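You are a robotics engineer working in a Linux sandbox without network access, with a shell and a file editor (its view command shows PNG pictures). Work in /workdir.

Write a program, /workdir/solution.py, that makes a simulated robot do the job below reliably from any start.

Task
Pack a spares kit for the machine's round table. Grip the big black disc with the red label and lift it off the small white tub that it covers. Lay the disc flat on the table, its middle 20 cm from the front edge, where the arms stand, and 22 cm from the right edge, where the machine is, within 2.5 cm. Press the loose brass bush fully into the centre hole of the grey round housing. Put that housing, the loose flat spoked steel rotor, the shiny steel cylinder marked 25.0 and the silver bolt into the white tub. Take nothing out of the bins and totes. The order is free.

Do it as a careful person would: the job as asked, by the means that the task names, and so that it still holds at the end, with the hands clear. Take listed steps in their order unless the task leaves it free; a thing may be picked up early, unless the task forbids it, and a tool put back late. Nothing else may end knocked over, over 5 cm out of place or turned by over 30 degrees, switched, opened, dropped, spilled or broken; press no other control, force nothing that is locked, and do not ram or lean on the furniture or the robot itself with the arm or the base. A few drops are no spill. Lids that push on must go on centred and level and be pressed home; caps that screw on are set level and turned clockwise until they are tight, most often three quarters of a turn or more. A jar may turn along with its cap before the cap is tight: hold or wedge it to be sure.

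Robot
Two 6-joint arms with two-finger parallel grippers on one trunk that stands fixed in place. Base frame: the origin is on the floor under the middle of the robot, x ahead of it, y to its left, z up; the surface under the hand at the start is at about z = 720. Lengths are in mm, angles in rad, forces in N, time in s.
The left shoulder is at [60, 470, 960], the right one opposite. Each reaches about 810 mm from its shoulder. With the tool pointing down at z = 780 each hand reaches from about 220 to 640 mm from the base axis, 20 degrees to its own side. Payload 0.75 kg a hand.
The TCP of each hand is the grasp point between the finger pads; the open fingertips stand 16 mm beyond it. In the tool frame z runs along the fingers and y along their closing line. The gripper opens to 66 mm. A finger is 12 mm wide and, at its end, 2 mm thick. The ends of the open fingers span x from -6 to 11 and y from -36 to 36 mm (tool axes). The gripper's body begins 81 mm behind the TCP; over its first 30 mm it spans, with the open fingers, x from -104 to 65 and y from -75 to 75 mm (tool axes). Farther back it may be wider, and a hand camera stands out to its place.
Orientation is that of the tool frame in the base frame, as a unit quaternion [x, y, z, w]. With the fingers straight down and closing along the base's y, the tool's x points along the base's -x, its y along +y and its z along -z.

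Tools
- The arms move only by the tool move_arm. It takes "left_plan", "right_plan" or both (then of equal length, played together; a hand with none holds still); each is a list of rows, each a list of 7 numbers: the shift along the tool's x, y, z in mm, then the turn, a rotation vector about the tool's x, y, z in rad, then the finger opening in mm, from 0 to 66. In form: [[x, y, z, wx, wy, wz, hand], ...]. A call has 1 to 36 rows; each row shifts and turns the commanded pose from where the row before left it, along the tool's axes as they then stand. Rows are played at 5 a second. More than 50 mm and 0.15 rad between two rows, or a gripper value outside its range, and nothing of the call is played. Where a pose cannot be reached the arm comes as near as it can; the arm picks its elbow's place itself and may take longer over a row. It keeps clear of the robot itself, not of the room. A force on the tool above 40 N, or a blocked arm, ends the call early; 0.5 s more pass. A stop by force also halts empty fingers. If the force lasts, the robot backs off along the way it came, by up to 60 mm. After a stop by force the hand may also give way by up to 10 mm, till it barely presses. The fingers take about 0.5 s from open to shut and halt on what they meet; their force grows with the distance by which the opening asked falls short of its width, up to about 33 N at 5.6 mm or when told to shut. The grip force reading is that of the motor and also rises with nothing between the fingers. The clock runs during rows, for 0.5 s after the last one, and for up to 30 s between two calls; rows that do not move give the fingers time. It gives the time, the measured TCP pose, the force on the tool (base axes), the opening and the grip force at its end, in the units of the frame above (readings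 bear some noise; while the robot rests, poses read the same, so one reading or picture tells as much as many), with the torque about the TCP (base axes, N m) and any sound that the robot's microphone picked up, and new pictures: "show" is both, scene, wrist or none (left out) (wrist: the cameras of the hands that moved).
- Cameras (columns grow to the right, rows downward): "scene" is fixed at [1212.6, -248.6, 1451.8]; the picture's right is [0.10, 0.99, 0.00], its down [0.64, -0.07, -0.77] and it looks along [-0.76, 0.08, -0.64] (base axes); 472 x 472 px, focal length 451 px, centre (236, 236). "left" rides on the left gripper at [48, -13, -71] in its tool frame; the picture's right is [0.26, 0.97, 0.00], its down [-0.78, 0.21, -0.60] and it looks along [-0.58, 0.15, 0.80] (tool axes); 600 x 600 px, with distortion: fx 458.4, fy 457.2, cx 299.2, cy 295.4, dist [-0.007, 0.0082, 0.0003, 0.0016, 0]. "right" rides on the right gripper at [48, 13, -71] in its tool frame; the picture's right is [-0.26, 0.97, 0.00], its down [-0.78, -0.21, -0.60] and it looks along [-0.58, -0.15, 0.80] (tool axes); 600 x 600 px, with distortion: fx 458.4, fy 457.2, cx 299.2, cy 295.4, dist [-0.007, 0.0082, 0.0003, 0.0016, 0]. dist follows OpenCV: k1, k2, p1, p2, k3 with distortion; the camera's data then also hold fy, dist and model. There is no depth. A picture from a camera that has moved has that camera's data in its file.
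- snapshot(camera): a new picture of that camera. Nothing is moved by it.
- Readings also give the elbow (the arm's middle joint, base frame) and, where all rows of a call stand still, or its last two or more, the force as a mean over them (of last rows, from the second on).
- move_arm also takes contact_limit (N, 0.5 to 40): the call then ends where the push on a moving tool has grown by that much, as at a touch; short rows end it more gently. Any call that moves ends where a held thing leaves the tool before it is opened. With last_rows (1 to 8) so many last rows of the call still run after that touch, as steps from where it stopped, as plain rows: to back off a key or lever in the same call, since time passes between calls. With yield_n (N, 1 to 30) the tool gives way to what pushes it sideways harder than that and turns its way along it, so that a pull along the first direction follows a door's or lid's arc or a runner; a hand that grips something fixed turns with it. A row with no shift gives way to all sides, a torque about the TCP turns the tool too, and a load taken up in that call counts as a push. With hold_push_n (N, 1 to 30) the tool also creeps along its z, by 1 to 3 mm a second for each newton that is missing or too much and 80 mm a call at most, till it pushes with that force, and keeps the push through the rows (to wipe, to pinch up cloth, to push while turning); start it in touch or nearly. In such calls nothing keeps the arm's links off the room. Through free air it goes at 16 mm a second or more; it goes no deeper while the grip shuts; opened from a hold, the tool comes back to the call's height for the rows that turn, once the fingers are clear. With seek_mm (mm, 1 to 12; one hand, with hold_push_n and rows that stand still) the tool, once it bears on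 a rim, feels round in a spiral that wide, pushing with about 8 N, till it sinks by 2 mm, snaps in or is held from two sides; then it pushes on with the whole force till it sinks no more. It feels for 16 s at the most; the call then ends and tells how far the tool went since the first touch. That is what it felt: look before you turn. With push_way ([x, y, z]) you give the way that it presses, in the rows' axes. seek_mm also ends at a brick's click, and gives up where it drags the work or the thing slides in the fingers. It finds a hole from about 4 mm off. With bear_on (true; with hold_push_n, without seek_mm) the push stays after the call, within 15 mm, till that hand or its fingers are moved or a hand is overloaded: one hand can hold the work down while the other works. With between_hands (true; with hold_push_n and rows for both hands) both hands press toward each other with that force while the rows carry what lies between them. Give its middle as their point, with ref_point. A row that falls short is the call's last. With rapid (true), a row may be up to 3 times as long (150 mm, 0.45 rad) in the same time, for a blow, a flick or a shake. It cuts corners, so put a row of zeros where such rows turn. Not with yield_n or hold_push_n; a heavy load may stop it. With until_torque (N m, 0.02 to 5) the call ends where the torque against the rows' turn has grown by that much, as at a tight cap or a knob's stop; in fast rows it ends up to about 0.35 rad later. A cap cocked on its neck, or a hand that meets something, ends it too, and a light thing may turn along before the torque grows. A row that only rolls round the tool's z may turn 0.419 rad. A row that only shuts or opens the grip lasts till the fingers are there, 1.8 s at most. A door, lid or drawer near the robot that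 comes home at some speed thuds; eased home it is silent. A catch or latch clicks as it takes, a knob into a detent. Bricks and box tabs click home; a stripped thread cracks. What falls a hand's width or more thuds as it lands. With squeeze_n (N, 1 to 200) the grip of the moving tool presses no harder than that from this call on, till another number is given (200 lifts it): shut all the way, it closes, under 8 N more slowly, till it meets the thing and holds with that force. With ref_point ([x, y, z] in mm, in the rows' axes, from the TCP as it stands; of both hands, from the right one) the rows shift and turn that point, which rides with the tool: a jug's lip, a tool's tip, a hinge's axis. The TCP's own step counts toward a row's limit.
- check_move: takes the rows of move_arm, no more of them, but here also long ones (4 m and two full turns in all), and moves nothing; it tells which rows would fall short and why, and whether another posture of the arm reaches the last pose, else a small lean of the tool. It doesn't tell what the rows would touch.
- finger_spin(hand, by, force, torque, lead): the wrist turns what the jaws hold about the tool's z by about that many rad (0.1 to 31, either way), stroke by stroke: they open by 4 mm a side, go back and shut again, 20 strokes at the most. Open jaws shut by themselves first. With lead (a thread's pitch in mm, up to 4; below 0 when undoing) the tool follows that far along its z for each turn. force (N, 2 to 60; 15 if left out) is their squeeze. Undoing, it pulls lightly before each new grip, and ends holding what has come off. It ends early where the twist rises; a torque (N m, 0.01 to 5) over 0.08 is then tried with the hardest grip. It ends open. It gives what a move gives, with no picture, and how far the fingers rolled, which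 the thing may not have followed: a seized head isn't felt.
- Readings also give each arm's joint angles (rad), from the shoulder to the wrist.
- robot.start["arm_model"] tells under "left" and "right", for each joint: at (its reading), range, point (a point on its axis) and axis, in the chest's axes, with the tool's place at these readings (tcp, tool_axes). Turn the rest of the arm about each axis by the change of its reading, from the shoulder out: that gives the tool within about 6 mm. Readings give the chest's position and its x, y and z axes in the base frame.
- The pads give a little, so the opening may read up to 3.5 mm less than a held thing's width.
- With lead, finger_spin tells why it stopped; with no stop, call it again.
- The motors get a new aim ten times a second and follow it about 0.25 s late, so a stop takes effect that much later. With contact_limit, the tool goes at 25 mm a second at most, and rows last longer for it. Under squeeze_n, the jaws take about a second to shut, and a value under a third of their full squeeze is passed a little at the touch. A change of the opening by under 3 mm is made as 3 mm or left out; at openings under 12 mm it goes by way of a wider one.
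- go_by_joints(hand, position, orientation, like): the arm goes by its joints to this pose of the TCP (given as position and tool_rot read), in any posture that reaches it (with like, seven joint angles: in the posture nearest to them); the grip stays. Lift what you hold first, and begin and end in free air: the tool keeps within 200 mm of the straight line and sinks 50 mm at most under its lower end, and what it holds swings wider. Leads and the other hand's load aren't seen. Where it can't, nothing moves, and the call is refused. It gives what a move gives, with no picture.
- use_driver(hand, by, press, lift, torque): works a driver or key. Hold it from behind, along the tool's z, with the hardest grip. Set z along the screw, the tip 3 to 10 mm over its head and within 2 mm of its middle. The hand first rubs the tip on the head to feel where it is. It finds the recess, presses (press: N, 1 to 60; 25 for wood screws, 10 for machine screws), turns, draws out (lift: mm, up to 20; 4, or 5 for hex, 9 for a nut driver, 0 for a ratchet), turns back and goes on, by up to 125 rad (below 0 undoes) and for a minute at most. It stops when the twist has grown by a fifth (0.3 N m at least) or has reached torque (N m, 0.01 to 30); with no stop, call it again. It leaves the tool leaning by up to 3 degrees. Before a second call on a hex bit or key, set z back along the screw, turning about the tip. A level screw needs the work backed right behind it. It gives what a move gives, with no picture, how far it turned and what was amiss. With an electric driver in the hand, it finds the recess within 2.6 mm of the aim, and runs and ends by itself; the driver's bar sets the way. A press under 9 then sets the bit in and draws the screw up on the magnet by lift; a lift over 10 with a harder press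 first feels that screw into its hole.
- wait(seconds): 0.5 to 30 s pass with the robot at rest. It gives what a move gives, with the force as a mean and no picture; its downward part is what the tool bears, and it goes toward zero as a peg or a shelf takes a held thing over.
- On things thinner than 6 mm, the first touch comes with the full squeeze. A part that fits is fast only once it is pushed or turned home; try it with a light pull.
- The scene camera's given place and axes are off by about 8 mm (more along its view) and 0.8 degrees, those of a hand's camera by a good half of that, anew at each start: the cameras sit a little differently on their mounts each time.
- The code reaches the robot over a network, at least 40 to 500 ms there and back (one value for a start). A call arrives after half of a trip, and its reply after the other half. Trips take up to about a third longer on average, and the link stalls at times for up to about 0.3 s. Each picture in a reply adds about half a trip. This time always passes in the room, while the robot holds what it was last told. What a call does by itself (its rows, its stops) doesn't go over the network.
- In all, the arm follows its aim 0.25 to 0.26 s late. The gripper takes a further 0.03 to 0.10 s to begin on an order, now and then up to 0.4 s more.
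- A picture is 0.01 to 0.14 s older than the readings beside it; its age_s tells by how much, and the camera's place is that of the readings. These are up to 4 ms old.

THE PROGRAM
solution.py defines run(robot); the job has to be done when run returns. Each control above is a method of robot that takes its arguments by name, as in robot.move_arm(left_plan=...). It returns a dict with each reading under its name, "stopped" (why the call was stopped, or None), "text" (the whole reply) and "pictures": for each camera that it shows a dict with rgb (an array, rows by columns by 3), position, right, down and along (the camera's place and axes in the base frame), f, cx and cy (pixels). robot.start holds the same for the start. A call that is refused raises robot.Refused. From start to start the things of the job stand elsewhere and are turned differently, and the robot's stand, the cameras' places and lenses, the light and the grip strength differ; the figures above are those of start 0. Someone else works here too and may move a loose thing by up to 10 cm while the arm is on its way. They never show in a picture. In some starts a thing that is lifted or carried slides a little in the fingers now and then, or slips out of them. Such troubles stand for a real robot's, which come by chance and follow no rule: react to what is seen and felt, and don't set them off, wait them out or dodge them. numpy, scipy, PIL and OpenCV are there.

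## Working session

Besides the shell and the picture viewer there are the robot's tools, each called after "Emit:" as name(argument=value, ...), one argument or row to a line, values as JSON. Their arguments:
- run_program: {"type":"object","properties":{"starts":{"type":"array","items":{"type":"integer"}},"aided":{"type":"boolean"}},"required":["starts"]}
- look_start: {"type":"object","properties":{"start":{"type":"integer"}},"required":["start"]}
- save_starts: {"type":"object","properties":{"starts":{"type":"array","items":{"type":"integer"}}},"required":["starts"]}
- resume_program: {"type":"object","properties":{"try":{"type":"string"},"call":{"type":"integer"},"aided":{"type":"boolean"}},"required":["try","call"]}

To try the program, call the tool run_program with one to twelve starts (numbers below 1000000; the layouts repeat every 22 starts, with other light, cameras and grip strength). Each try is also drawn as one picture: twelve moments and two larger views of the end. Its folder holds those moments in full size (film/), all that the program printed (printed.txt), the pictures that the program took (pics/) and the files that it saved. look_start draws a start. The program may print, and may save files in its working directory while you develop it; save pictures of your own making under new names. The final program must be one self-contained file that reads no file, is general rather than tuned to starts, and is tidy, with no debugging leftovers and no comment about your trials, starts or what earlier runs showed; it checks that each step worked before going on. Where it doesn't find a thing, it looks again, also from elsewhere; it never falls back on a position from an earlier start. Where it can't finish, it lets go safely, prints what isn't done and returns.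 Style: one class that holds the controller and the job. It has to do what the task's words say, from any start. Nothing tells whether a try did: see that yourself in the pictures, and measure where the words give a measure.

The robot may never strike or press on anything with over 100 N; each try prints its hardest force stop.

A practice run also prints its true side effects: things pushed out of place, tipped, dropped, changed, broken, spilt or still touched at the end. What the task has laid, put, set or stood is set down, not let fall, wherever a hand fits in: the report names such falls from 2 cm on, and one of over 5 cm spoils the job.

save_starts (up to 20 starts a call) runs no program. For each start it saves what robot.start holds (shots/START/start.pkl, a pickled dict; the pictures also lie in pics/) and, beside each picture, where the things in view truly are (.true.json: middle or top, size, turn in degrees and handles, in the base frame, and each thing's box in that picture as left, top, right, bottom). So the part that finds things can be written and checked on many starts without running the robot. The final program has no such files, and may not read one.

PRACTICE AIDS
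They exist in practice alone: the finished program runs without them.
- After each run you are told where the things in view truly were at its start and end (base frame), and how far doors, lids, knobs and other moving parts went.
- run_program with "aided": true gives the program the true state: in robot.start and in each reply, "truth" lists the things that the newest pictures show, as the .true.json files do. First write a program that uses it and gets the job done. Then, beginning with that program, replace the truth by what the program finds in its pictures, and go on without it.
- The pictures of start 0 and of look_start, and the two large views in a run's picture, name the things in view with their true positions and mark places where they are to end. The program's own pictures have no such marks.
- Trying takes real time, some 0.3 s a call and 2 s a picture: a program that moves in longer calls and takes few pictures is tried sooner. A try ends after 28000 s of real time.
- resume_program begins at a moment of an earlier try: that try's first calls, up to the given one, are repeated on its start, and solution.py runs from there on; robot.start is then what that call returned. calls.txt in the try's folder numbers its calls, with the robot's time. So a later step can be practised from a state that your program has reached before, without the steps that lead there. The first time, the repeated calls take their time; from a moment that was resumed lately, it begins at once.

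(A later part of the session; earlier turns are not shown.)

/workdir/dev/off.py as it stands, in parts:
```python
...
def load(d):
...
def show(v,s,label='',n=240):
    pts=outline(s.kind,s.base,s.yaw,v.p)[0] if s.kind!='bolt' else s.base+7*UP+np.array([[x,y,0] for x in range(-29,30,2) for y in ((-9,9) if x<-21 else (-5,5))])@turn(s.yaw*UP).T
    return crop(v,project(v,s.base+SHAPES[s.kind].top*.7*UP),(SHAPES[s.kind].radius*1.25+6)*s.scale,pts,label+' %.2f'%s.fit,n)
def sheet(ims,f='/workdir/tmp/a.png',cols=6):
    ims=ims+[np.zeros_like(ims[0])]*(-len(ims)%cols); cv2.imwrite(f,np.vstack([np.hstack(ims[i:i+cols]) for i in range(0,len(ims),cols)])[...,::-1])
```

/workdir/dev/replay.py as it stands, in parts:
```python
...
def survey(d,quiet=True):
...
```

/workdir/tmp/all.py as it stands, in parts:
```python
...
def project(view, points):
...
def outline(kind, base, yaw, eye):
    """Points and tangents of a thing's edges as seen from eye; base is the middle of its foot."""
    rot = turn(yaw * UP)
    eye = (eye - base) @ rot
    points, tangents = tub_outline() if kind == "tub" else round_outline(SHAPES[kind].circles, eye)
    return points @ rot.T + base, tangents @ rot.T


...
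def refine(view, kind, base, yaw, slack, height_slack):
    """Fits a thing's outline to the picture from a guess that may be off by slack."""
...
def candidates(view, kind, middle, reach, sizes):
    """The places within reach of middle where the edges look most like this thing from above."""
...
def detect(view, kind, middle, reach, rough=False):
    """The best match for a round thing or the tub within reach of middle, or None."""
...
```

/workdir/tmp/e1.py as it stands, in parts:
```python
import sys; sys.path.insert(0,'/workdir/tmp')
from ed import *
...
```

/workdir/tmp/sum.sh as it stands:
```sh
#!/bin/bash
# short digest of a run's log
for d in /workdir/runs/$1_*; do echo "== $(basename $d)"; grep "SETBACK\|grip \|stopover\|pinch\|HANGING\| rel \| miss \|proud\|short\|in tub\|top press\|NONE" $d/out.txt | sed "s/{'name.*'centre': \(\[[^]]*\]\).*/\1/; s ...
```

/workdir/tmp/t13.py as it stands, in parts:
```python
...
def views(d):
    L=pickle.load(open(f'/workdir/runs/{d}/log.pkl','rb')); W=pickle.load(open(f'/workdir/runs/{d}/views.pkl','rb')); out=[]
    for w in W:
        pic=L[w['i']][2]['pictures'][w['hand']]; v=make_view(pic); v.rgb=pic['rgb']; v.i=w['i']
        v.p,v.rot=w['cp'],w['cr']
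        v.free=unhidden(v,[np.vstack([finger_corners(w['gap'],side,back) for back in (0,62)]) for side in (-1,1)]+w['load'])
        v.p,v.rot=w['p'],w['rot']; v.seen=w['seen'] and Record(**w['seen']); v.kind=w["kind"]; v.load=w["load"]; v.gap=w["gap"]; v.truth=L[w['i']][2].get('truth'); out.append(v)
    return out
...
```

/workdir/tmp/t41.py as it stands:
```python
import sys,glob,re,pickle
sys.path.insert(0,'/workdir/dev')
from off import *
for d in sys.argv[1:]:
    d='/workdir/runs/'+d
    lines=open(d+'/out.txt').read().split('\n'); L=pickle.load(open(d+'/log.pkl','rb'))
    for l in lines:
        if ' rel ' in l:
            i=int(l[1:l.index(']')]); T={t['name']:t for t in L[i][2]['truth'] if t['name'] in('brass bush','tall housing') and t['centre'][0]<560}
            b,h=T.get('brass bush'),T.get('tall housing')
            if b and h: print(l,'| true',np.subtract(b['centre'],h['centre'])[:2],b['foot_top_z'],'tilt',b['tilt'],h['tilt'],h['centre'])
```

Emit:
run_program(
  starts=[4,6,7,9],
  aided=true,
)

```text
start 4: the program ran to its end; ended at 475 s after 203 calls; force stops 0; side effects: none; picture: runs/027_start4/film.png
truly, at the start (base frame, mm): disc middle [521.0, -100.0, 773.0], turned -90.0 degrees; stores table top [420.0, -150.0, 720.0], turned -90.0 degrees; tall housing middle [331.0, -46.0, 735.0], turned 0.0 degrees; rotor middle [524.0, 228.0, 726.0], turned -132.0 degrees; weighing tub middle [521.0, -100.0, 750.0], turned -90.0 degrees; setting master middle [595.0, 80.0, 732.0], turned -111.0 degrees; bolt middle [290.0, -208.0, 729.0], turned 26.0 degrees; brass bush middle [411.0, 60.0, 726.0], turned -90.0 degrees; parts scale tare button middle [375.0, 325.0, 739.0], slid to -0.0 (shut 0.0, open 2.0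)
truly, at the end (base frame, mm): disc middle [424.0, -379.0, 748.0], turned -146.0 degrees; stores table top [420.0, -150.0, 720.0], turned -90.0 degrees; tall housing middle [539.0, -102.0, 739.0], turned -58.0 degrees; rotor middle [498.0, -99.0, 755.0], turned 134.0 degrees; weighing tub middle [515.0, -100.0, 750.0], turned -90.0 degrees; setting master middle [492.0, -97.0, 736.0], turned 129.0 degrees; bolt middle [528.0, -67.0, 733.0], turned -4.0 degrees; parts scale tare button middle [375.0, 325.0, 739.0], slid to -0.0 (shut 0.0, open 2.0); parts scale middle [461.0, 380.0, 729.0], turned -90.0 degrees
truly, parts that move: parts scale tare button slides from 0 (shut) to 2 (open) mm: -0 at the start, -0 to -0 on the way, -0 at the end
The kit is packed.

start 6: the program ran to its end; ended at 660 s after 295 calls; force stops 0; side effects: none; picture: runs/027_start6/film.png
truly, at the start (base frame, mm): disc middle [559.0, -50.0, 773.0], turned -90.0 degrees; stores table top [470.0, -100.0, 720.0], turned -90.0 degrees; tall housing middle [368.0, 76.0, 735.0], turned 104.0 degrees; rotor middle [426.0, 279.0, 726.0], turned -140.0 degrees; weighing tub middle [559.0, -50.0, 750.0], turned -90.0 degrees; setting master middle [524.0, 113.0, 732.0], turned 61.0 degrees; bolt middle [436.0, -28.0, 729.0], turned -54.0 degrees; brass bush middle [449.0, 110.0, 726.0], turned -90.0 degrees
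truly, at the end (base frame, mm): disc middle [468.0, -329.0, 748.0], turned -143.0 degrees; stores table top [470.0, -100.0, 720.0], turned -90.0 degrees; tall housing middle [588.0, -57.0, 749.0], turned 70.0 degrees; rotor middle [538.0, -55.0, 757.0], turned 124.0 degrees; weighing tub middle [561.0, -56.0, 750.0], turned -91.0 degrees; setting master middle [538.0, -56.0, 736.0], turned -12.0 degrees; parts scale tare button middle [413.0, 375.0, 739.0], slid to -0.0 (shut 0.0, open 2.0); parts scale middle [499.0, 430.0, 729.0], turned -90.0 degrees
truly, parts that move: parts scale tare button slides from 0 (shut) to 2 (open) mm: -0 at the start, -0 to -0 on the way, -0 at the end
Setback: the bush doesn't enter the hole
Setback: the right arm was stopped in row 10 (right hand): the held thing left the tool; the commanded pose is now the measured one
The kit is packed.

start 7: the program ran to its end; ended at 500 s after 203 calls; force stops 0; side effects: none; picture: runs/027_start7/film.png
truly, at the start (base frame, mm): disc middle [490.0, -44.0, 773.0], turned -90.0 degrees; tall housing middle [327.0, -25.0, 735.0], turned 12.0 degrees; rotor middle [355.0, 205.0, 726.0], turned -132.0 degrees; weighing tub middle [490.0, -44.0, 750.0], turned -90.0 degrees; setting master middle [507.0, 190.0, 732.0], turned 157.0 degrees; bolt middle [325.0, -86.0, 729.0], turned 169.0 degrees; brass bush middle [380.0, 116.0, 726.0], turned -90.0 degrees; parts scale tare button middle [344.0, 381.0, 739.0], slid to -0.0 (shut 0.0, open 2.0); parts scale middle [430.0, 436.0, 729.0], turned -90.0 degrees
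truly, at the end (base frame, mm): disc middle [472.0, -273.0, 748.0], turned -109.0 degrees; stores table top [470.0, -50.0, 720.0], turned -90.0 degrees; tall housing middle [514.0, -52.0, 739.0], turned -51.0 degrees; rotor middle [470.0, -54.0, 755.0], turned 150.0 degrees; weighing tub middle [490.0, -48.0, 750.0], turned -89.0 degrees; setting master middle [466.0, -44.0, 736.0], turned 70.0 degrees; parts scale tare button middle [344.0, 381.0, 739.0], slid to -0.0 (shut 0.0, open 2.0); parts scale middle [430.0, 436.0, 729.0], turned -90.0 degrees
truly, parts that move: parts scale tare button slides from 0 (shut) to 2 (open) mm: -0 at the start, -0 to -0 on the way, -0 at the end
The kit is packed.

start 9: the program ran to its end; ended at 419 s after 182 calls; force stops 0; side effects: none; picture: runs/027_start9/film.png
truly, at the start (base frame, mm): disc middle [490.0, -209.0, 773.0], turned -90.0 degrees; tall housing middle [331.0, -49.0, 735.0], turned -86.0 degrees; rotor middle [441.0, 114.0, 726.0], turned 17.0 degrees; weighing tub middle [490.0, -209.0, 750.0], turned -90.0 degrees; setting master middle [560.0, 47.0, 732.0], turned -146.0 degrees; bolt middle [373.0, -202.0, 729.0], turned -17.0 degrees; brass bush middle [380.0, -49.0, 726.0], turned -90.0 degrees; parts scale tare button middle [344.0, 216.0, 739.0], slid to -0.0 (shut 0.0, open 2.0); parts scale middle [430.0, 271.0, 729.0], turned -90.0 degrees
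truly, at the end (base frame, mm): disc middle [469.0, -383.0, 748.0], turned -109.0 degrees; stores table top [470.0, -150.0, 720.0], turned -90.0 degrees; tall housing middle [516.0, -211.0, 739.0], turned -147.0 degrees; rotor middle [473.0, -208.0, 755.0], turned -59.0 degrees; weighing tub middle [492.0, -209.0, 750.0], turned -90.0 degrees; setting master middle [469.0, -207.0, 736.0], turned 162.0 degrees; parts scale middle [430.0, 271.0, 729.0], turned -90.0 degrees; parts scale tare button middle [344.0, 216.0, 739.0], slid to -0.0 (shut 0.0, open 2.0); brass bush middle [516.0, -211.0, 747.0], turned -104.0 degrees
truly, parts that move: parts scale tare button slides from 0 (shut) to 2 (open) mm: -0 at the start, -0 to -0 on the way, -0 at the end
The kit is packed.
```

```bash
cd /workdir; bash tmp/sum.sh 027; python3 tmp/t41.py 027_start6 027_start4 027_start7 027_start9
```

```text
== 027_start4
[22] grip disc right lean 15.0 yaw 38.59 cost 2.74 draw [-39.1 -31.2 0. ] [];[45] grip bush left lean 10.0 yaw -49.91;[57] rel [ 1.2 -2.1 62.2];[59] rel [ 0.7 -0.6 32.9];[63] rel [ 0.4 -0.6 17.9];[70] top press [-1.9 2.3 0.9];[73] proud -0.78 [329.0, -39.0, 743.0];[73] grip bolt right lean 0.0 yaw 25.57;[88] short 1.94;[94] in tub bolt [ 8.7 31.7 3.6] 0.69;[94] grip cylinder left lean 32.0 yaw -36.52 cost 10.43 draw [-32.1 23.8 0. ] [];[104] stopover cylinder [285. 30. 720.];[109] grip cylinder right lean 5.0 yaw 65.65;[123] short 0.08;[129] in tub cylinder [-22.8 1. 1.7] 0.95;[129] grip bushed housing right lean 10.0 yaw 58.26;[141] short 1.29;[147] in tub bushed housing [24.5 -2.5 1.4] 0.81;[147] grip rotor left lean 5.0 yaw -27.98;[157] stopover rotor [315. 0. 720.];[163] grip rotor right lean 5.0 yaw 61.41;[178] short 0.81;[184] in tub rotor [-15.5 0.9 24.9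] 0.83;[184] pinch right 10.0 -0.87 [ 483.3 -137. 719.9] -> [ 517.3 -104.9 720. ];
== 027_start6
[22] grip disc right lean 32.0 yaw 39.66 cost 9.12 draw [ -45.7 -100. 0. ] [];[44] grip bush left lean 5.0 yaw -42.07;[57] rel [-1.2 -0.8 63.9];[59] rel [ 1.4 -0.1 33.9];[63] rel [-0.5 0.4 24.4];[63] miss [0.7 0.2 0.4] aim [ 0.8 -0.1];[65] rel [ 1.1 -0.3 34.1];[69] rel [-1.7 1. 26. ];[69] miss [-0.5 -0.4 2. ] aim [0.6 0.1];[71] rel [ 0.5 0.5 29.9];[75] rel [ 0.2 0.1 26.5];[75] miss [1.4 0.5 2.5] aim [-0.3 -0.1];[77] rel [ 0.5 -0.6 33.6];[81] rel [-1.7 1.3 26.3];[81] miss [-0.7 -0.2 2.3] aim [-0.4 -0.1];[83] rel [-0.9 1.3 33.1];[87] rel [-2.3 1.9 26.4];[87] miss [-1.6 -0.3 2.4] aim [-0.2 0. ];[87] stopover bush [450. 120. 720.];[92] SETBACK the bush doesn't enter the hole;[93] grip bush left lean 5.0 yaw -41.89;[103] rel [-0. -1.5 64.7];[105] rel [ 0.1 0.7 33. ];[109] rel [-1. 0.9 18.9];[116] top press [-0.3 1.2 -0.5];[119] proud -0.89 [372.0, 73.0, 743.0];[119] grip bolt right lean 5.0 yaw 127.11;[123] see bolt NONE;[140] short 3.55;[146] in tub bolt [10.3 29.9 3.6] 0.72;[146] grip cylinder left lean 10.0 yaw -47.01;[149] see cylinder NONE;[151] see cylinder NONE;[153] see cylinder NONE;[155] see cylinder NONE;[157] grip cylinder left lean 26.0 yaw -39.57 cost 5.73 draw [-15.4 12.7 0. ] [];[166] stopover cylinder [375. -45. 720.];[171] grip cylinder right lean 5.0 yaw 53.29;[185] short 0.27;[191] in tub cylinder [-19.2 -0.3 1.6] 1.0;[191] grip bushed housing left lean 10.0 yaw -51.29;[201] stopover bushed housing [345. -15. 720.];[206] grip bushed housing right lean 10.0 yaw 57.95;[219] SETBACK the right arm was stopped in row 10 (right hand): the held thing left the tool;[225] grip bushed housing right lean 10.0 yaw 21.81;[237] short 11.13;[243] in tub bushed housing None None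;[243] see bushed housing NONE;[243] grip rotor left lean 10.0 yaw -27.03;[252] stopover rotor [345. -15. 720.];[257] grip rotor right lean 5.0 yaw 57.81;[270] short 3.36;[276] in tub rotor [-23.3 0.3 32.9] 0.92;[276] pinch right 32.0 -2.29 [ 517.1 -143. 719.9] -> [568.3 -49.1 720. ];
== 027_start7
[22] grip disc right lean 20.0 yaw 44.45 cost 3.76 draw [-36.1 -47.9 0. ] [];[45] grip bush left lean 10.0 yaw -47.74;[57] rel [-0.6 0.9 63. ];[59] rel [ 1.5 -1. 31.6];[63] rel [-1.6 1.9 20. ];[63] miss [-4.1 -1. 0. ] aim [2.7 0.4];[65] HANGING [-2.2 2.8 21.9];[75] top press [-1. 2.6 1.2];[78] proud 0.39 [328.0, -27.0, 744.0];[78] grip bolt right lean 5.0 yaw -8.22;[93] short 1.24;[99] in tub bolt [ 8.7 33. 3.6] 0.65;[99] grip cylinder left lean 5.0 yaw -32.36;[108] stopover cylinder [315. 45. 720.];[113] grip cylinder right lean 10.0 yaw 63.53;[127] short 0.64;[133] in tub cylinder [-22.6 2.7 1.5] 0.85;[133] grip bushed housing right lean 10.0 yaw 58.78;[145] short 0.4;[151] in tub bushed housing [23.4 -4.2 5.4] 0.76;[151] grip rotor left lean 5.0 yaw -42.1;[160] stopover rotor [330. 0. 720.];[165] grip rotor right lean 5.0 yaw 60.0;[178] short 0.35;[184] in tub rotor [-17.9 -5.6 23.8] 0.89;[184] pinch right 15.0 -0.28 [457.3 -90.1 719.9] -> [492.2 -47. 720. ];
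== 027_start9
[22] grip disc right lean 0.0 yaw 32.09;[42] grip bush right lean 5.0 yaw 8.43;[53] rel [ 0.5 -3.3 64.6];[55] rel [ 1.2 -0.2 31.7];[59] rel [-0. 0.1 18.8];[66] top press [-1.7 -2.6 1.7];[69] proud -0.68 [328.0, -53.0, 743.0];[69] grip bolt right lean 0.0 yaw -12.14;[72] grip bolt right lean 0.0 yaw -21.7;[84] short 2.46;[90] in tub bolt [ 9.2 33.6 3.6] 0.77;[90] grip cylinder left lean 32.0 yaw -39.76 cost 8.27 draw [-23.1 19.2 0. ] [];[100] stopover cylinder [405. -45. 720.];[105] grip cylinder right lean 5.0 yaw 50.75;[118] short 0.28;[124] in tub cylinder [-22.8 1.8 1.9] 1.0;[124] grip bushed housing right lean 0.0 yaw 58.06;[136] short 2.59;[142] in tub bushed housing [23.3 -2.4 5.5] 0.78;[142] grip rotor left lean 5.0 yaw -43.25;[152] stopover rotor [330. 0. 720.];[158] grip rotor right lean 5.0 yaw 60.06;[171] short -0.44;[177] in tub rotor [-18.2 0.7 25.6] 0.93;
[57] rel [-1.2 -0.8 63.9] | true [ 0. -2.] [782.0, 795.0] tilt 0 0 [368.0, 76.0, 735.0]
[59] rel [ 1.4 -0.1 33.9] | true [ 3. -1.] [752.0, 765.0] tilt 0 0 [368.0, 76.0, 735.0]
[63] rel [-0.5  0.4 24.4] | true [ 2. -1.] [740.0, 757.0] tilt 8 0 [368.0, 75.0, 735.0]
[65] rel [ 1.1 -0.3 34.1] | true [ 4. -2.] [749.0, 766.0] tilt 8 0 [368.0, 75.0, 735.0]
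[69] rel [-1.7  1.  26. ] | true [ 1. -2.] [740.0, 757.0] tilt 9 0 [369.0, 75.0, 735.0]
[71] rel [ 0.5  0.5 29.9] | true [ 4. -2.] [743.0, 761.0] tilt 9 0 [369.0, 74.0, 735.0]
[75] rel [ 0.2  0.1 26.5] | true [ 3. -3.] [740.0, 757.0] tilt 9 0 [370.0, 74.0, 735.0]
[77] rel [ 0.5 -0.6 33.6] | true [ 3. -3.] [747.0, 764.0] tilt 9 0 [370.0, 74.0, 735.0]
[81] rel [-1.7  1.3 26.3] | true [ 2. -1.] [739.0, 757.0] tilt 9 0 [370.0, 73.0, 735.0]
[83] rel [-0.9  1.3 33.1] | true [ 3. -1.] [746.0, 764.0] tilt 9 0 [370.0, 73.0, 735.0]
[87] rel [-2.3  1.9 26.4] | true [ 1. -1.] [739.0, 757.0] tilt 10 0 [372.0, 71.0, 735.0]
[103] rel [-0.  -1.5 64.7] | true [ 2. -3.] [783.0, 796.0] tilt 1 0 [372.0, 71.0, 735.0]
[105] rel [ 0.1  0.7 33. ] | true [ 2. -1.] [751.0, 764.0] tilt 0 0 [372.0, 71.0, 735.0]
[109] rel [-1.   0.9 18.9] | true [-1.  0.] [737.0, 751.0] tilt 3 0 [373.0, 72.0, 735.0]
[57] rel [ 1.2 -2.1 62.2] | true [ 1. -2.] [782.0, 796.0] tilt 0 0 [331.0, -46.0, 735.0]
[59] rel [ 0.7 -0.6 32.9] | true [0. 0.] [753.0, 766.0] tilt 0 0 [331.0, -46.0, 735.0]
[63] rel [ 0.4 -0.6 17.9] | true [0. 0.] [738.0, 752.0] tilt 1 0 [330.0, -43.0, 735.0]
[57] rel [-0.6  0.9 63. ] | true [-1.  1.] [782.0, 797.0] tilt 3 0 [327.0, -25.0, 735.0]
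[59] rel [ 1.5 -1.  31.6] | true [ 2. -1.] [750.0, 765.0] tilt 3 0 [327.0, -25.0, 735.0]
[63] rel [-1.6  1.9 20. ] | true [-1.  1.] [737.0, 753.0] tilt 6 0 [326.0, -23.0, 735.0]
[53] rel [ 0.5 -3.3 64.6] | true [ 1. -3.] [783.0, 797.0] tilt 1 0 [331.0, -49.0, 735.0]
[55] rel [ 1.2 -0.2 31.7] | true [1. 0.] [751.0, 764.0] tilt 1 0 [331.0, -49.0, 735.0]
[59] rel [-0.   0.1 18.8] | true [0. 0.] [738.0, 752.0] tilt 1 0 [330.0, -51.0, 735.0]
```

View /workdir/runs/027_start6/film.png

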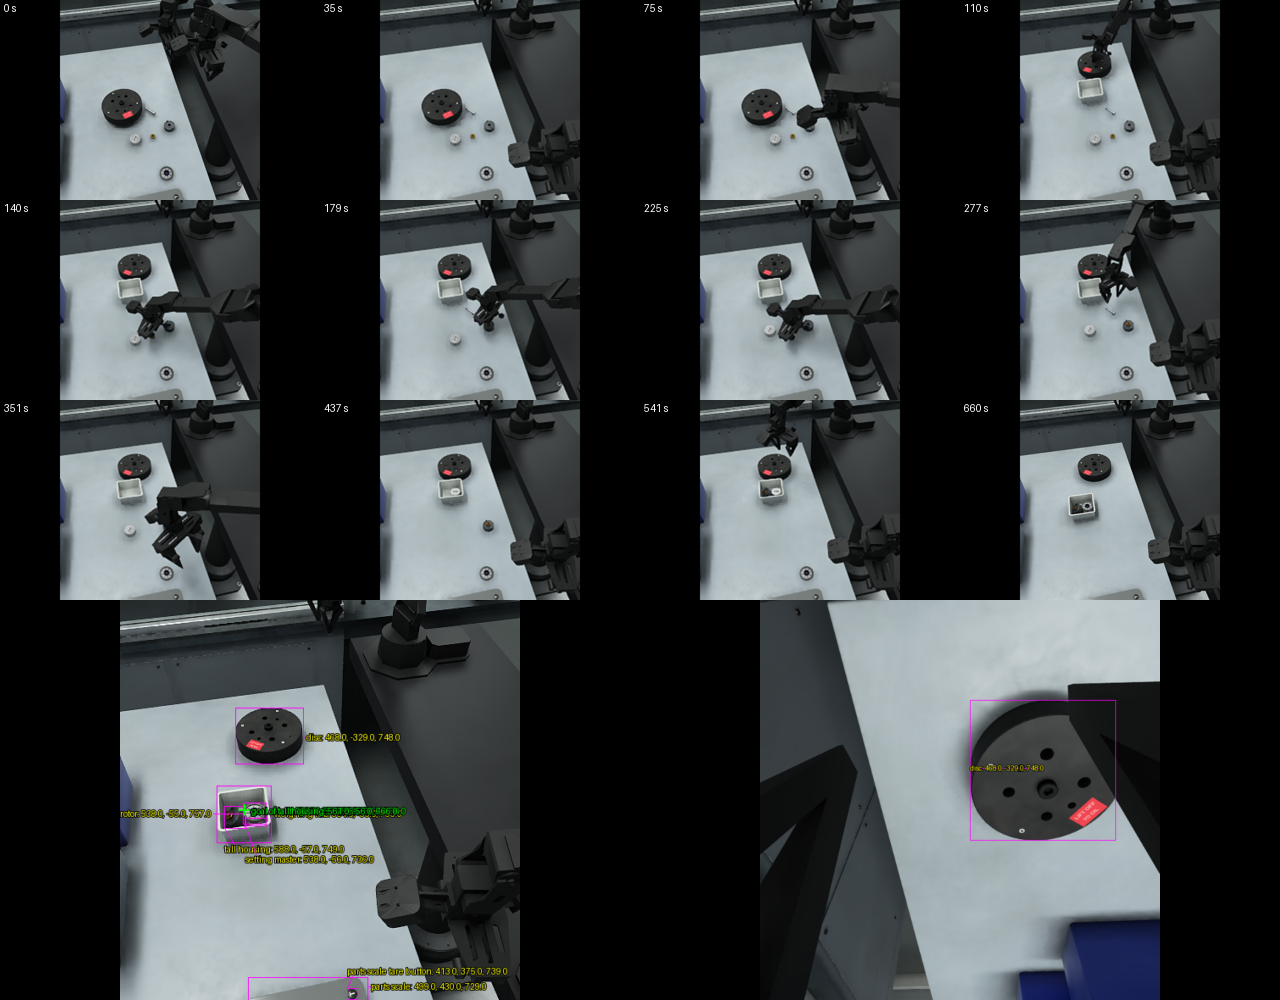

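```bash
cd /workdir; grep -h "proud" runs/02[4-7]_*/out.txt | sed "s/{'name.*'size'/ /" | cut -c1-130; awk -F'[][]' '$2>=146 && $2<=157' runs/027_start6/out.txt | cut -c1-170;  awk -F'[][]' '$2>=206 && $2<=243' runs/027_start6/out.txt | cut -c1-170
```

```text
[74] proud -1.02  : [21.0, 21.0, 13.0], 'yaw': -105.0, 'tilt': 0, 'foot_top_z': [736.0, 749.0]}
[73] proud -1.05  : [21.0, 21.0, 13.0], 'yaw': -99.0, 'tilt': 0, 'foot_top_z': [736.0, 749.0]}
[79] proud 0.64  : [21.0, 21.0, 13.0], 'yaw': -81.0, 'tilt': 1, 'foot_top_z': [737.0, 751.0]}
[92] proud -0.77  : [21.0, 21.0, 13.0], 'yaw': -98.0, 'tilt': 0, 'foot_top_z': [736.0, 749.0]}
[75] proud 0.31  : [21.0, 21.0, 13.0], 'yaw': -103.0, 'tilt': 0, 'foot_top_z': [737.0, 750.0]}
[237] proud -0.84  : [21.0, 21.0, 13.0], 'yaw': -107.0, 'tilt': 0, 'foot_top_z': [736.0, 749.0]}
[72] proud -1.07  : [21.0, 21.0, 13.0], 'yaw': -100.0, 'tilt': 0, 'foot_top_z': [736.0, 749.0]}
[92] proud -1.2  : [21.0, 21.0, 13.0], 'yaw': -101.0, 'tilt': 0, 'foot_top_z': [736.0, 749.0]}
[73] proud -0.78  : [21.0, 21.0, 13.0], 'yaw': -102.0, 'tilt': 0, 'foot_top_z': [736.0, 749.0]}
[119] proud -0.89  : [21.0, 21.0, 13.0], 'yaw': -96.0, 'tilt': 0, 'foot_top_z': [736.0, 749.0]}
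[78] proud 0.39  : [21.0, 21.0, 13.0], 'yaw': -106.0, 'tilt': 0, 'foot_top_z': [737.0, 750.0]}
[69] proud -0.68  : [21.0, 21.0, 13.0], 'yaw': -42.0, 'tilt': 0, 'foot_top_z': [736.0, 749.0]}
[146]   see tub [ 524.5 -144.7  719.8] yaw -1 fit 1.00 view 1.00 truth ([515.0, -145.0, 750.0], 720.0, -91.0, 0)
[146]       -> [ 523.3 -145.   719.9]
[146] in tub bolt [10.3 29.9  3.6] 0.72
[146] grip cylinder left lean 10.0 yaw -47.01 cost 3.77 draw [0. 0. 0.] []
[147]   mv r t 334.6 to [ 300. -420. 1000.] err [ 1.7 -0.9  1.1] D 345 F [5.1, 2.1, -0.1] gap 66.0  
[148]   mv l t 338.0 to [401. 374. 839.] err [-0.9 -0.  -0.7] D 334 F [-5.1, 0.9, -3.9] gap 65.6  
[149]   see cylinder NONE truth ([541.0, 66.0, 732.0], 720.0, 60.0, 0)
[150]   mv l t 341.9 to [408. 341. 938.] err [-0.9  0.2 -0.1] D 484 F [-9.4, 3.5, -2.6] gap 65.6  
[151]   see cylinder NONE truth ([541.0, 66.0, 732.0], 720.0, 60.0, 0)
[152]   mv l t 345.6 to [424. 338. 988.] err [-0.   0.6 -1.9] D 500 F [-8.0, 0.8, -5.4] gap 65.6  
[153]   see cylinder NONE truth ([541.0, 66.0, 732.0], 720.0, 60.0, 0)
[154]   mv l t 350.9 to [389. 346. 988.] err [ 2.7 -0.6  1.5] D 475 F [5.3, -2.0, 1.3] gap 65.6  
[155]   see cylinder NONE truth ([541.0, 66.0, 732.0], 720.0, 60.0, 0)
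[156]   mv l t 355.4 to [ 310.   77. 1016.] err [-0.3  1.1 -0.9] D 569 F [7.4, -11.0, 4.9] gap 65.6  
[157]   see cylinder [548.3  67.  720.6] yaw -0 fit 0.92 view 1.00 truth ([541.0, 66.0, 732.0], 720.0, 60.0, 0)
[157]       -> [547.4  67.4 720. ]
[157] grip cylinder left lean 26.0 yaw -39.57 cost 5.73 draw [-15.4  12.7   0. ] []
[206]   mv l t 464.4 to [345. -16. 793.] err [-0.8 -0.2  3. ] D 528 F [4.3, -10.2, 0.5] gap 66.0  
[206] grip bushed housing right lean 10.0 yaw 57.95 cost 2.05 draw [0. 0. 0.] []
[207]   mv l t 470.4 to [ 300.  420. 1000.] err [1.7 0.4 1.6] D 345 F [-4.2, -0.6, -6.0] gap 66.0  
[208]   mv r t 475.9 to [337. -28. 838.] err [0.1 1.8 1.3] D 494 F [7.0, 9.8, -0.3] gap 66.0  
[209]   see bushed housing [345.2 -17.3 719.6] yaw -0 fit 0.78 view 0.94 truth ([340.0, -19.0, 735.0], 720.0, 97.0, 0)
[209]       -> [345.1 -17.4 720. ]
[210]   mv r t 478.7 to [343. -21. 776.] err [-3.4 -2.1 -3.3] D 495 F [-2.4, -4.8, -1.5] gap 66.0  
[211]   see bushed housing [345.4 -17.4 719.1] yaw -0 fit 0.71 view 1.00 truth ([340.0, -19.0, 735.0], 720.0, 97.0, 0)
[211]       -> [345.2 -17.7 719.8]
[212]   mv r t 481.0 to [343. -21. 776.] err [-0.2  2.6  3.5] D 496 F [4.8, 9.7, -1.5] gap 66.0  
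[213]   mv r t 482.8 to [343. -21. 776.] err [-1.7 -0.4  0.3] D 496 F [-6.2, -8.2, -3.1] gap 66.0  
[214]   mv r t 485.2 to [346. -17. 749.] err [ 0.3  0.3 -0.5] D 501 F [7.6, 11.1, -3.7] gap 66.0  
[217]   mv r t 489.9 to [345. -16. 763.] err [-0.1  0.3 -1.3] D 501 F [-0.3, -1.4, -4.7] gap 46.6 bushed housing 
[219] SETBACK the right arm was stopped in row 10 (right hand): the held thing left the tool; the commanded pose is now the measured one
[222]   mv r t 500.0 to [413. -66. 820.] err [2.2 2.1 2.8] D 506 F [7.1, 9.3, 0.2] gap 12.0  
[224]   mv r t 505.1 to [ 341. -115.  930.] err [ 1.  -0.5  3.2] D 493 F [-6.0, -9.3, -3.4] gap 66.0  
[225]   see bushed housing [387.1 -54.1 721.3] yaw -0 fit 0.87 view 1.00 truth ([381.0, -56.0, 735.0], 720.0, 75.0, 0)
[225]       -> [387.5 -53.7 720. ]
[225] grip bushed housing right lean 10.0 yaw 21.81 cost 1.18 draw [0. 0. 0.] []
[226]   mv r t 508.5 to [374. -59. 838.] err [0.5 2.6 2.4] D 495 F [-1.5, -2.9, -1.2] gap 66.0  
[227]   see bushed housing [387.1 -53.8 720.3] yaw -0 fit 0.80 view 0.95 truth ([381.0, -56.0, 735.0], 720.0, 75.0, 0)
[227]       -> [387.2 -53.8 720. ]
[228]   mv r t 511.5 to [384. -55. 776.] err [-0.5  0.1  1.3] D 496 F [-6.4, -9.1, -2.2] gap 66.0  
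[229]   see bushed housing [386.7 -54.  719.6] yaw -0 fit 0.75 view 1.00 truth ([381.0, -56.0, 735.0], 720.0, 75.0, 0)
[229]       -> [386.6 -54.  719.9]
[230]   mv r t 514.4 to [388. -54. 749.] err [ 0.   0.3 -0.4] D 501 F [-5.2, -8.6, -2.1] gap 66.0  
[233]   mv r t 519.1 to [388. -52. 763.] err [ 0.2  0.2 -1.5] D 501 F [-2.0, -3.0, -2.6] gap 46.2 bushed housing 
[234]   mv r t 524.1 to [ 470. -140.  824.] err [ 0.9  1.4 -2.3] D 504 F [10.6, 10.9, -2.2] gap 46.2 bushed housing 
[235]   see tub [ 509.  -142.4  721.5] yaw -1 fit 0.62 view 0.54 truth ([509.0, -145.0, 750.0], 720.0, -93.0, 0)
[235]       -> [ 509.5 -142.5  720.8]
[236]   mv r t 527.1 to [ 530. -146.  823.] err [-0.2  0.9 -0.3] D 547 F [-5.3, -4.0, -3.9] gap 46.2 bushed housing 
[237]   mv r t 531.0 to [ 536. -147.  751.] err [ 5.2  2.9 13.1] D 548 F [-8.8, -6.8, 5.7] gap 43.6 bushed housing 
[237] short 11.13
[240]   mv r t 536.5 to [ 541. -144.  845.] err [-0.2  0.8 -0.6] D 556 F [3.1, 2.9, -1.4] gap 53.6  
[242]   mv r t 541.3 to [ 431. -172.  969.] err [-1.3  0.7 -0.4] D 528 F [-7.9, -5.9, -6.2] gap 66.0  
[243]   see tub [ 514.8 -142.6  719.3] yaw 87 fit 0.99 view 1.00 truth ([507.0, -146.0, 750.0], 720.0, -93.0, 0)
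[243]       -> [ 514.5 -142.7  720. ]
[243] in tub bushed housing None None
[243]   see bushed housing NONE truth ([534.0, -147.0, 749.0], 719.0, 69.0, 35)
[243] grip rotor left lean 10.0 yaw -27.03 cost 2.86 draw [0. 0. 0.] []
```

```bash
cd /workdir; sed -n 12,24p runs/027_start6/out.txt | cut -c1-200; cat tmp/t13.py; cat > tmp/t42.py <<'E'
import sys; sys.path.insert(0,'/workdir/tmp')
from t13 import *
ims=[]
for d in sys.argv[1:]:
  for v in views(d):
    if v.kind=='tub' and v.load and v.seen:
        s=v.seen; im=v.rgb.copy()
        for u in project(v,outline('tub',s.base,s.yaw,v.p)[0]): cv2.circle(im,tuple(int(round(x)) for x in u),1,(255,0,0))
        im=cv2.resize(im,(400,400),interpolation=cv2.INTER_AREA); cv2.putText(im,f'{d[4:]} {v.i} {s.fit:.2f} {s.in_view:.2f}',(2,14),0,.5,(255,255,0)); ims.append(im)
sheet(ims[:12],cols=4)
E
python3 tmp/t42.py 027_start6 027_start7 027_start9
```

```text
[21]   mv l t 54.5 to [ 314.  309. 1036.] err [ 1.6  0.3 -1.1] D 451 F [6.2, -3.0, 1.5] gap 66.0  
[22] mount left namespace(shift=array([-0.3,  0.7, -3. ]), merit=np.float64(0.9666666666666667))
[22] edges namespace(point=array([ 279.9, -202.9,  720. ]), normal=array([-1., -0.,  0.])) namespace(point=array([ 429.9, -552.2,  720. ]), normal=array([-0., -1.,  0.])) goal [ 481.3 -332.2  720. ] b
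[22]     disc [567.9 -49.  745. ] truth err [8.9 1. ]
[22]     housing [375.7  77.4 720. ] truth err [7.7 1.4]
[22]     bush [457.2 111.7 720. ] truth err [8.2 1.7]
[22]     cylinder [410.8 362.8 720. ] truth err [-113.2  249.8]
[22]     rotor [433.5 281.  720. ] truth err [7.5 2. ]
[22]     bolt [442.3 -26.2 720. ] truth err [6.3 1.8]
[22]     left [-0.2  0.5 -0.9  0.9 -0.9  1. ] [-0.   5.6  3.6] [ 0.1 -0.4 -0. ]
[22]     right [-0.2  0.5 -1.7  0.7 -0.5 -0.7] [ 0.  -5.6 -0.5] [-0.1  0.1 -0. ]
[22] grip disc right lean 32.0 yaw 39.66 cost 9.12 draw [ -45.7 -100.     0. ] []
[24]   mv l t 78.0 to [ 300.  420. 1000.] err [-2.   0.2 -0.1] D 342 F [3.3, -0.1, 0.5] gap 66.0  
import sys; sys.path.insert(0,'/workdir/dev')
from off import *
def views(d):
    L=pickle.load(open(f'/workdir/runs/{d}/log.pkl','rb')); W=pickle.load(open(f'/workdir/runs/{d}/views.pkl','rb')); out=[]
    for w in W:
        pic=L[w['i']][2]['pictures'][w['hand']]; v=make_view(pic); v.rgb=pic['rgb']; v.i=w['i']
        v.p,v.rot=w['cp'],w['cr']
        v.free=unhidden(v,[np.vstack([finger_corners(w['gap'],side,back) for back in (0,62)]) for side in (-1,1)]+w['load'])
        v.p,v.rot=w['p'],w['rot']; v.seen=w['seen'] and Record(**w['seen']); v.kind=w["kind"]; v.load=w["load"]; v.gap=w["gap"]; v.truth=L[w['i']][2].get('truth'); out.append(v)
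    return out
if __name__=='__main__':
    ims=[]
    for d in ('018_start8','018_start3'):
        for v in views(d):
            if v.seen: ims.append(show(v,v.seen,f'{v.i} {v.kind}',320)); print(d,v.i,v.kind,v.p,v.seen.base,v.seen.scale)
    sheet(ims,cols=4)
```

View /workdir/tmp/a.png

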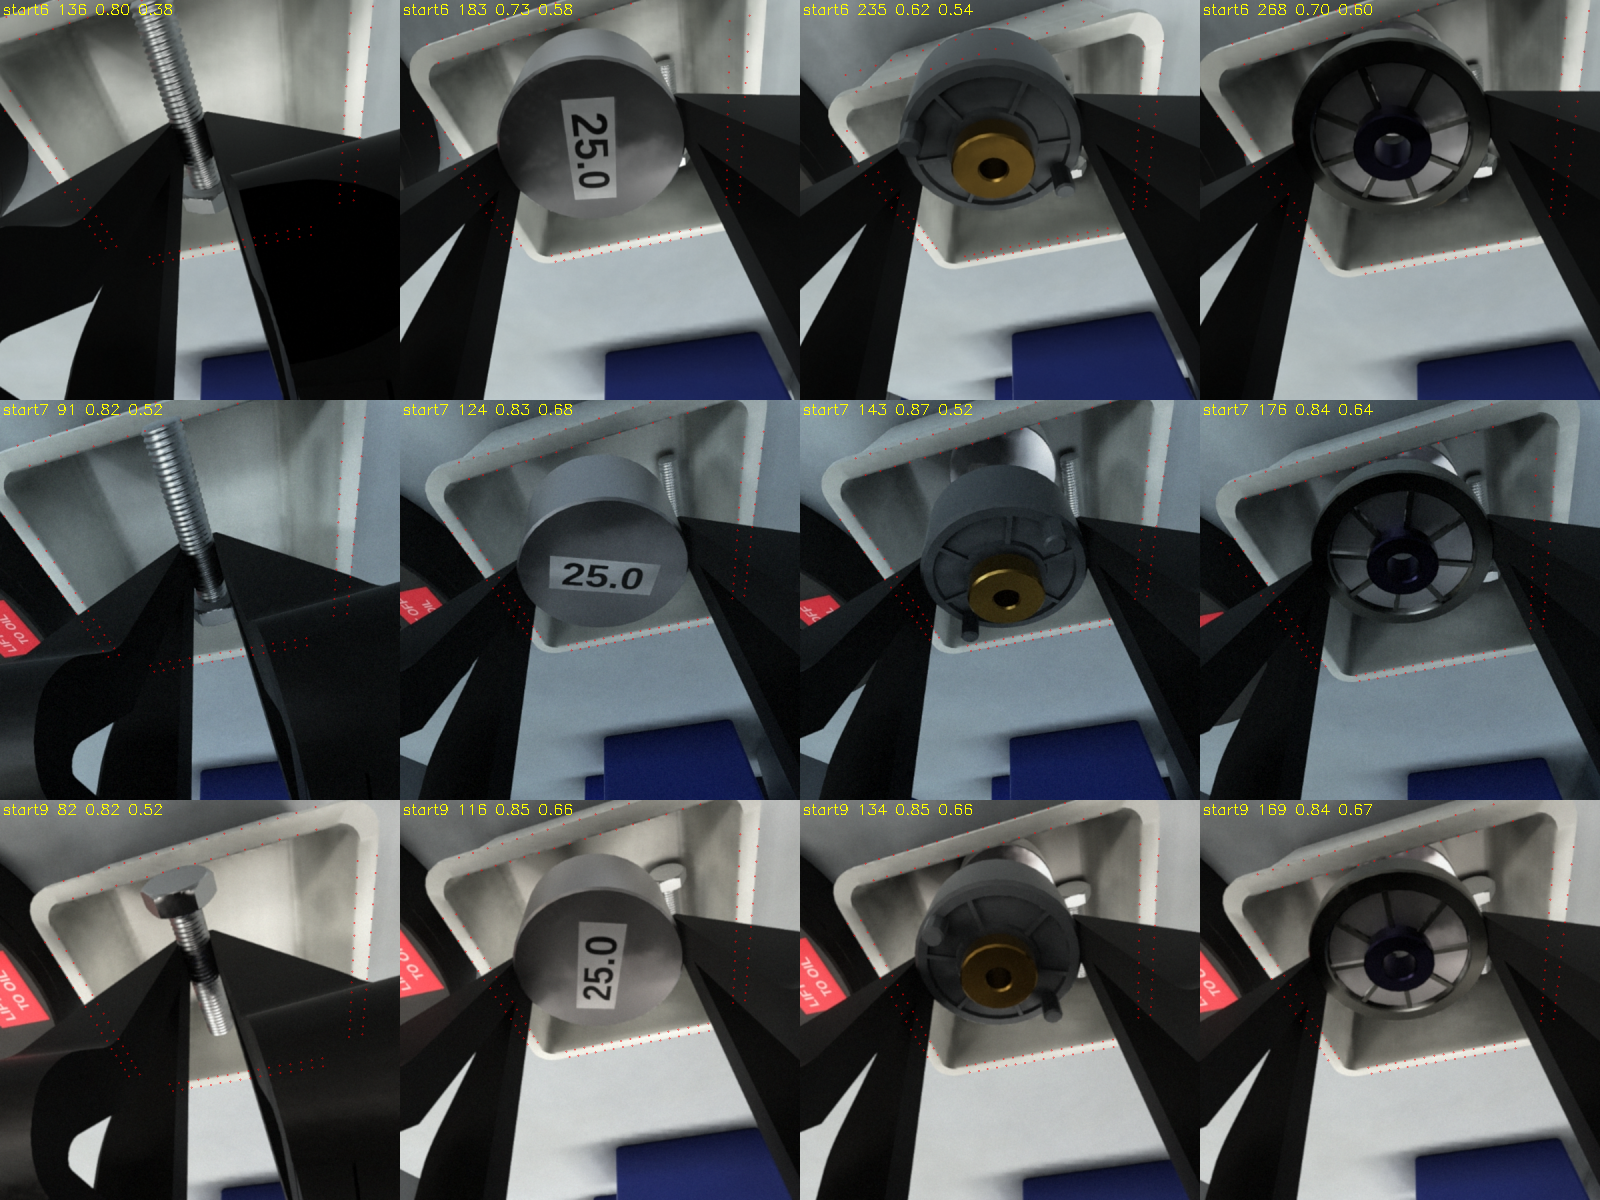

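```bash
cd /workdir; grep "^\[191\]\|^\[235\]" runs/027_start6/out.txt | cut -c1-150; cat > tmp/t43.py <<'E'
import sys; sys.path.insert(0,'/workdir/tmp')
from t13 import *
v=[v for v in views('027_start6') if v.i==235][0]
for slack in (4.0,2.5):
  for dx in range(-6,14,2):
    s=refine(v,'tub',np.array([509.+dx,-142.4,720]),v.seen.yaw,slack,2.0); print(slack,dx,s.base,round(np.degrees(s.yaw),1),round(s.fit,2),round(s.in_view,2))
print(candidates(v,'tub',np.array([515,-142.4,720]),14,(1.0,)))
J,V,L=load('027_start6')
E
python3 tmp/t43.py; cat dev/replay.py
```

```text
[191]   see tub [ 517.2 -142.5  719.5] yaw -2 fit 0.96 view 1.00 truth ([509.0, -145.0, 750.0], 720.0, -93.0, 0)
[191]       -> [ 517.3 -142.8  720. ]
[191] in tub cylinder [-19.2  -0.3   1.6] 1.0
[191] grip bushed housing left lean 10.0 yaw -51.29 cost 1.39 draw [0. 0. 0.] []
[235]   see tub [ 509.  -142.4  721.5] yaw -1 fit 0.62 view 0.54 truth ([509.0, -145.0, 750.0], 720.0, -93.0, 0)
[235]       -> [ 509.5 -142.5  720.8]
4.0 -6 [ 502.3 -142.2  722.2] -0.6 0.35 0.58
4.0 -4 [ 505.  -142.2  723.8] 0.9 0.35 0.59
4.0 -2 [ 508.1 -142.4  721.8] -1.1 0.49 0.55
4.0 0 [ 510.2 -142.6  720.6] -2.4 0.7 0.54
4.0 2 [ 510.1 -142.6  720.6] -2.4 0.64 0.54
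4.0 4 [ 512.1 -142.8  719.8] -2.8 0.66 0.53
4.0 6 [ 516.  -142.8  720.7] -2.4 0.63 0.48
4.0 8 [ 516.  -142.8  720.8] -2.4 0.63 0.48
4.0 10 [ 516.  -142.8  720.7] -2.4 0.63 0.48
4.0 12 [ 522.7 -145.1  717.1] -3.0 0.58 0.45
2.5 -6 [ 503.8 -142.2  720.2] -2.6 0.36 0.56
2.5 -4 [ 504.1 -142.3  721.2] -1.5 0.43 0.58
2.5 -2 [ 508.  -142.4  721.7] -1.3 0.53 0.55
2.5 0 [ 510.2 -142.6  720.6] -2.4 0.64 0.54
2.5 2 [ 510.1 -142.5  720.6] -2.4 0.68 0.54
2.5 4 [ 512.  -142.8  719.7] -2.9 0.64 0.52
2.5 6 [ 516.  -142.8  720.7] -2.4 0.66 0.48
2.5 8 [ 515.9 -142.7  720.8] -2.4 0.68 0.48
2.5 10 [ 517.1 -142.9  720.1] -2.7 0.72 0.48
2.5 12 [ 522.7 -145.1  717.1] -3.0 0.58 0.45
[(array([ 510. , -141.4,  720. ]), np.float64(0.0))]
import sys; sys.path.insert(0,'/workdir/dev')
from off import *
def survey(d,quiet=True):
    L=pickle.load(open(f'/workdir/runs/{d}/log.pkl','rb')); F=Fake(L[0][2]); J=Dev.__new__(Dev); J.f=open('/dev/null','w') if quiet else sys.stdout; J.views=[]; KitPacker.__init__(J,Spy(F))
    def gen():
        for i,(n,kw,r) in enumerate(L):
            J.robot.eat(r)
            if n=='snapshot':
                if kw['camera']!='scene':
                    F.next=r; v=J.take_view(J.arms[kw['camera']]); v.i=i; v.rgb=r['pictures'][kw['camera']]['rgb']; v.truth=dict(J.robot.truth); yield v
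            else: J.take_readings(r)
    G=gen(); V=[]
    def vf(*a): V.append(next(G)); return V[-1]
    J.view_from=vf; J.regain_command=lambda a:None
    J.survey(); return J,V,G,L
def later(d):
    J,V,G,L=survey(d); out={}
    for v in G: out[v.i]=v
    return J,out
def residuals(J,v):
    out=[]
    J.place_view(v)
    for k,s in v.sightings.items():
        p=v.p+v.rot@s.sight; t=v.truth.get(k)
        if t: 
            w=p-v.p; flat=v.p+w*(s.height-v.p[2])/w[2]
            out.append(f"{k[:4]} {(flat[:2]-t['centre'][:2]).round(1)} dz {p[2]-s.height:.1f}")
    return f'{v.i} {v.arm.hand[0]} z{v.p[2]:.0f} '+' | '.join(out)
if __name__=='__main__':
    J,V,G,L=survey(sys.argv[1])
    for v in V: print(residuals(J,v))
    for a in J.arms.values(): print(np.degrees(a.errors[:6]),a.errors[6:9],np.degrees(a.errors[9:]),a.camera_p)
    W=[]
    for v in G:
        for k in ('bush','housing','cylinder','rotor','disc','tub'):
            t=v.truth.get(k)
            if t and (k!='tub' or span(t['centre'],v.truth['disc']['centre'])>100) and t['foot_top_z'][0]<(750 if k=='disc' else 721):
                lv=t['foot_top_z'][0]; s=detect(v,k,np.r_[t['centre'][:2],lv],30)
                if s: J.note(v,s,lv,40)
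        W.append(v); print(residuals(J,v))
    J.calibrate(); print('recal')
    for v in V+W: print(residuals(J,v))
    for a in J.arms.values(): print(np.degrees(a.errors[:6]),a.errors[6:9],np.degrees(a.errors[9:]))
```

```bash
cd /workdir; cat > tmp/t44.py <<'E'
import sys; sys.path.insert(0,'/workdir/dev')
from replay import *
J,V,G,L=survey('027_start6'); ims=[]
for v in V:
    for rough in (True,False):
        s=detect(v,'cylinder',np.array([450,0,720.]),400,rough)
        if s: print(v.i,rough,s.base,s.fit,s.in_view); ims.append(show(v,s,f'{v.i} {rough}'))
sheet(ims)
E
python3 tmp/t44.py
```

```text
9 True [539.4 121.9 713.1] 0.9152542372881356 1.0
9 False [525.8 107.6 730.5] 0.864406779661017 1.0
11 True [531.1 102.6 729.6] 0.8983050847457628 1.0
11 False [531.1 102.6 729.6] 0.8983050847457628 1.0
16 True [539.3 115.9 709.3] 1.0 1.0
16 False [537.9 115.7 711.4] 1.0 1.0
18 True [532.4 113.7 723.1] 0.9322033898305084 1.0
18 False [533.1 113.7 722.2] 0.9152542372881356 1.0
20 True [536.1 109.6 712.7] 1.0 1.0
20 False [535.7 110.3 713.9] 1.0 1.0
22 True [423.9 373.2 677.6] 0.6271186440677966 1.0
```

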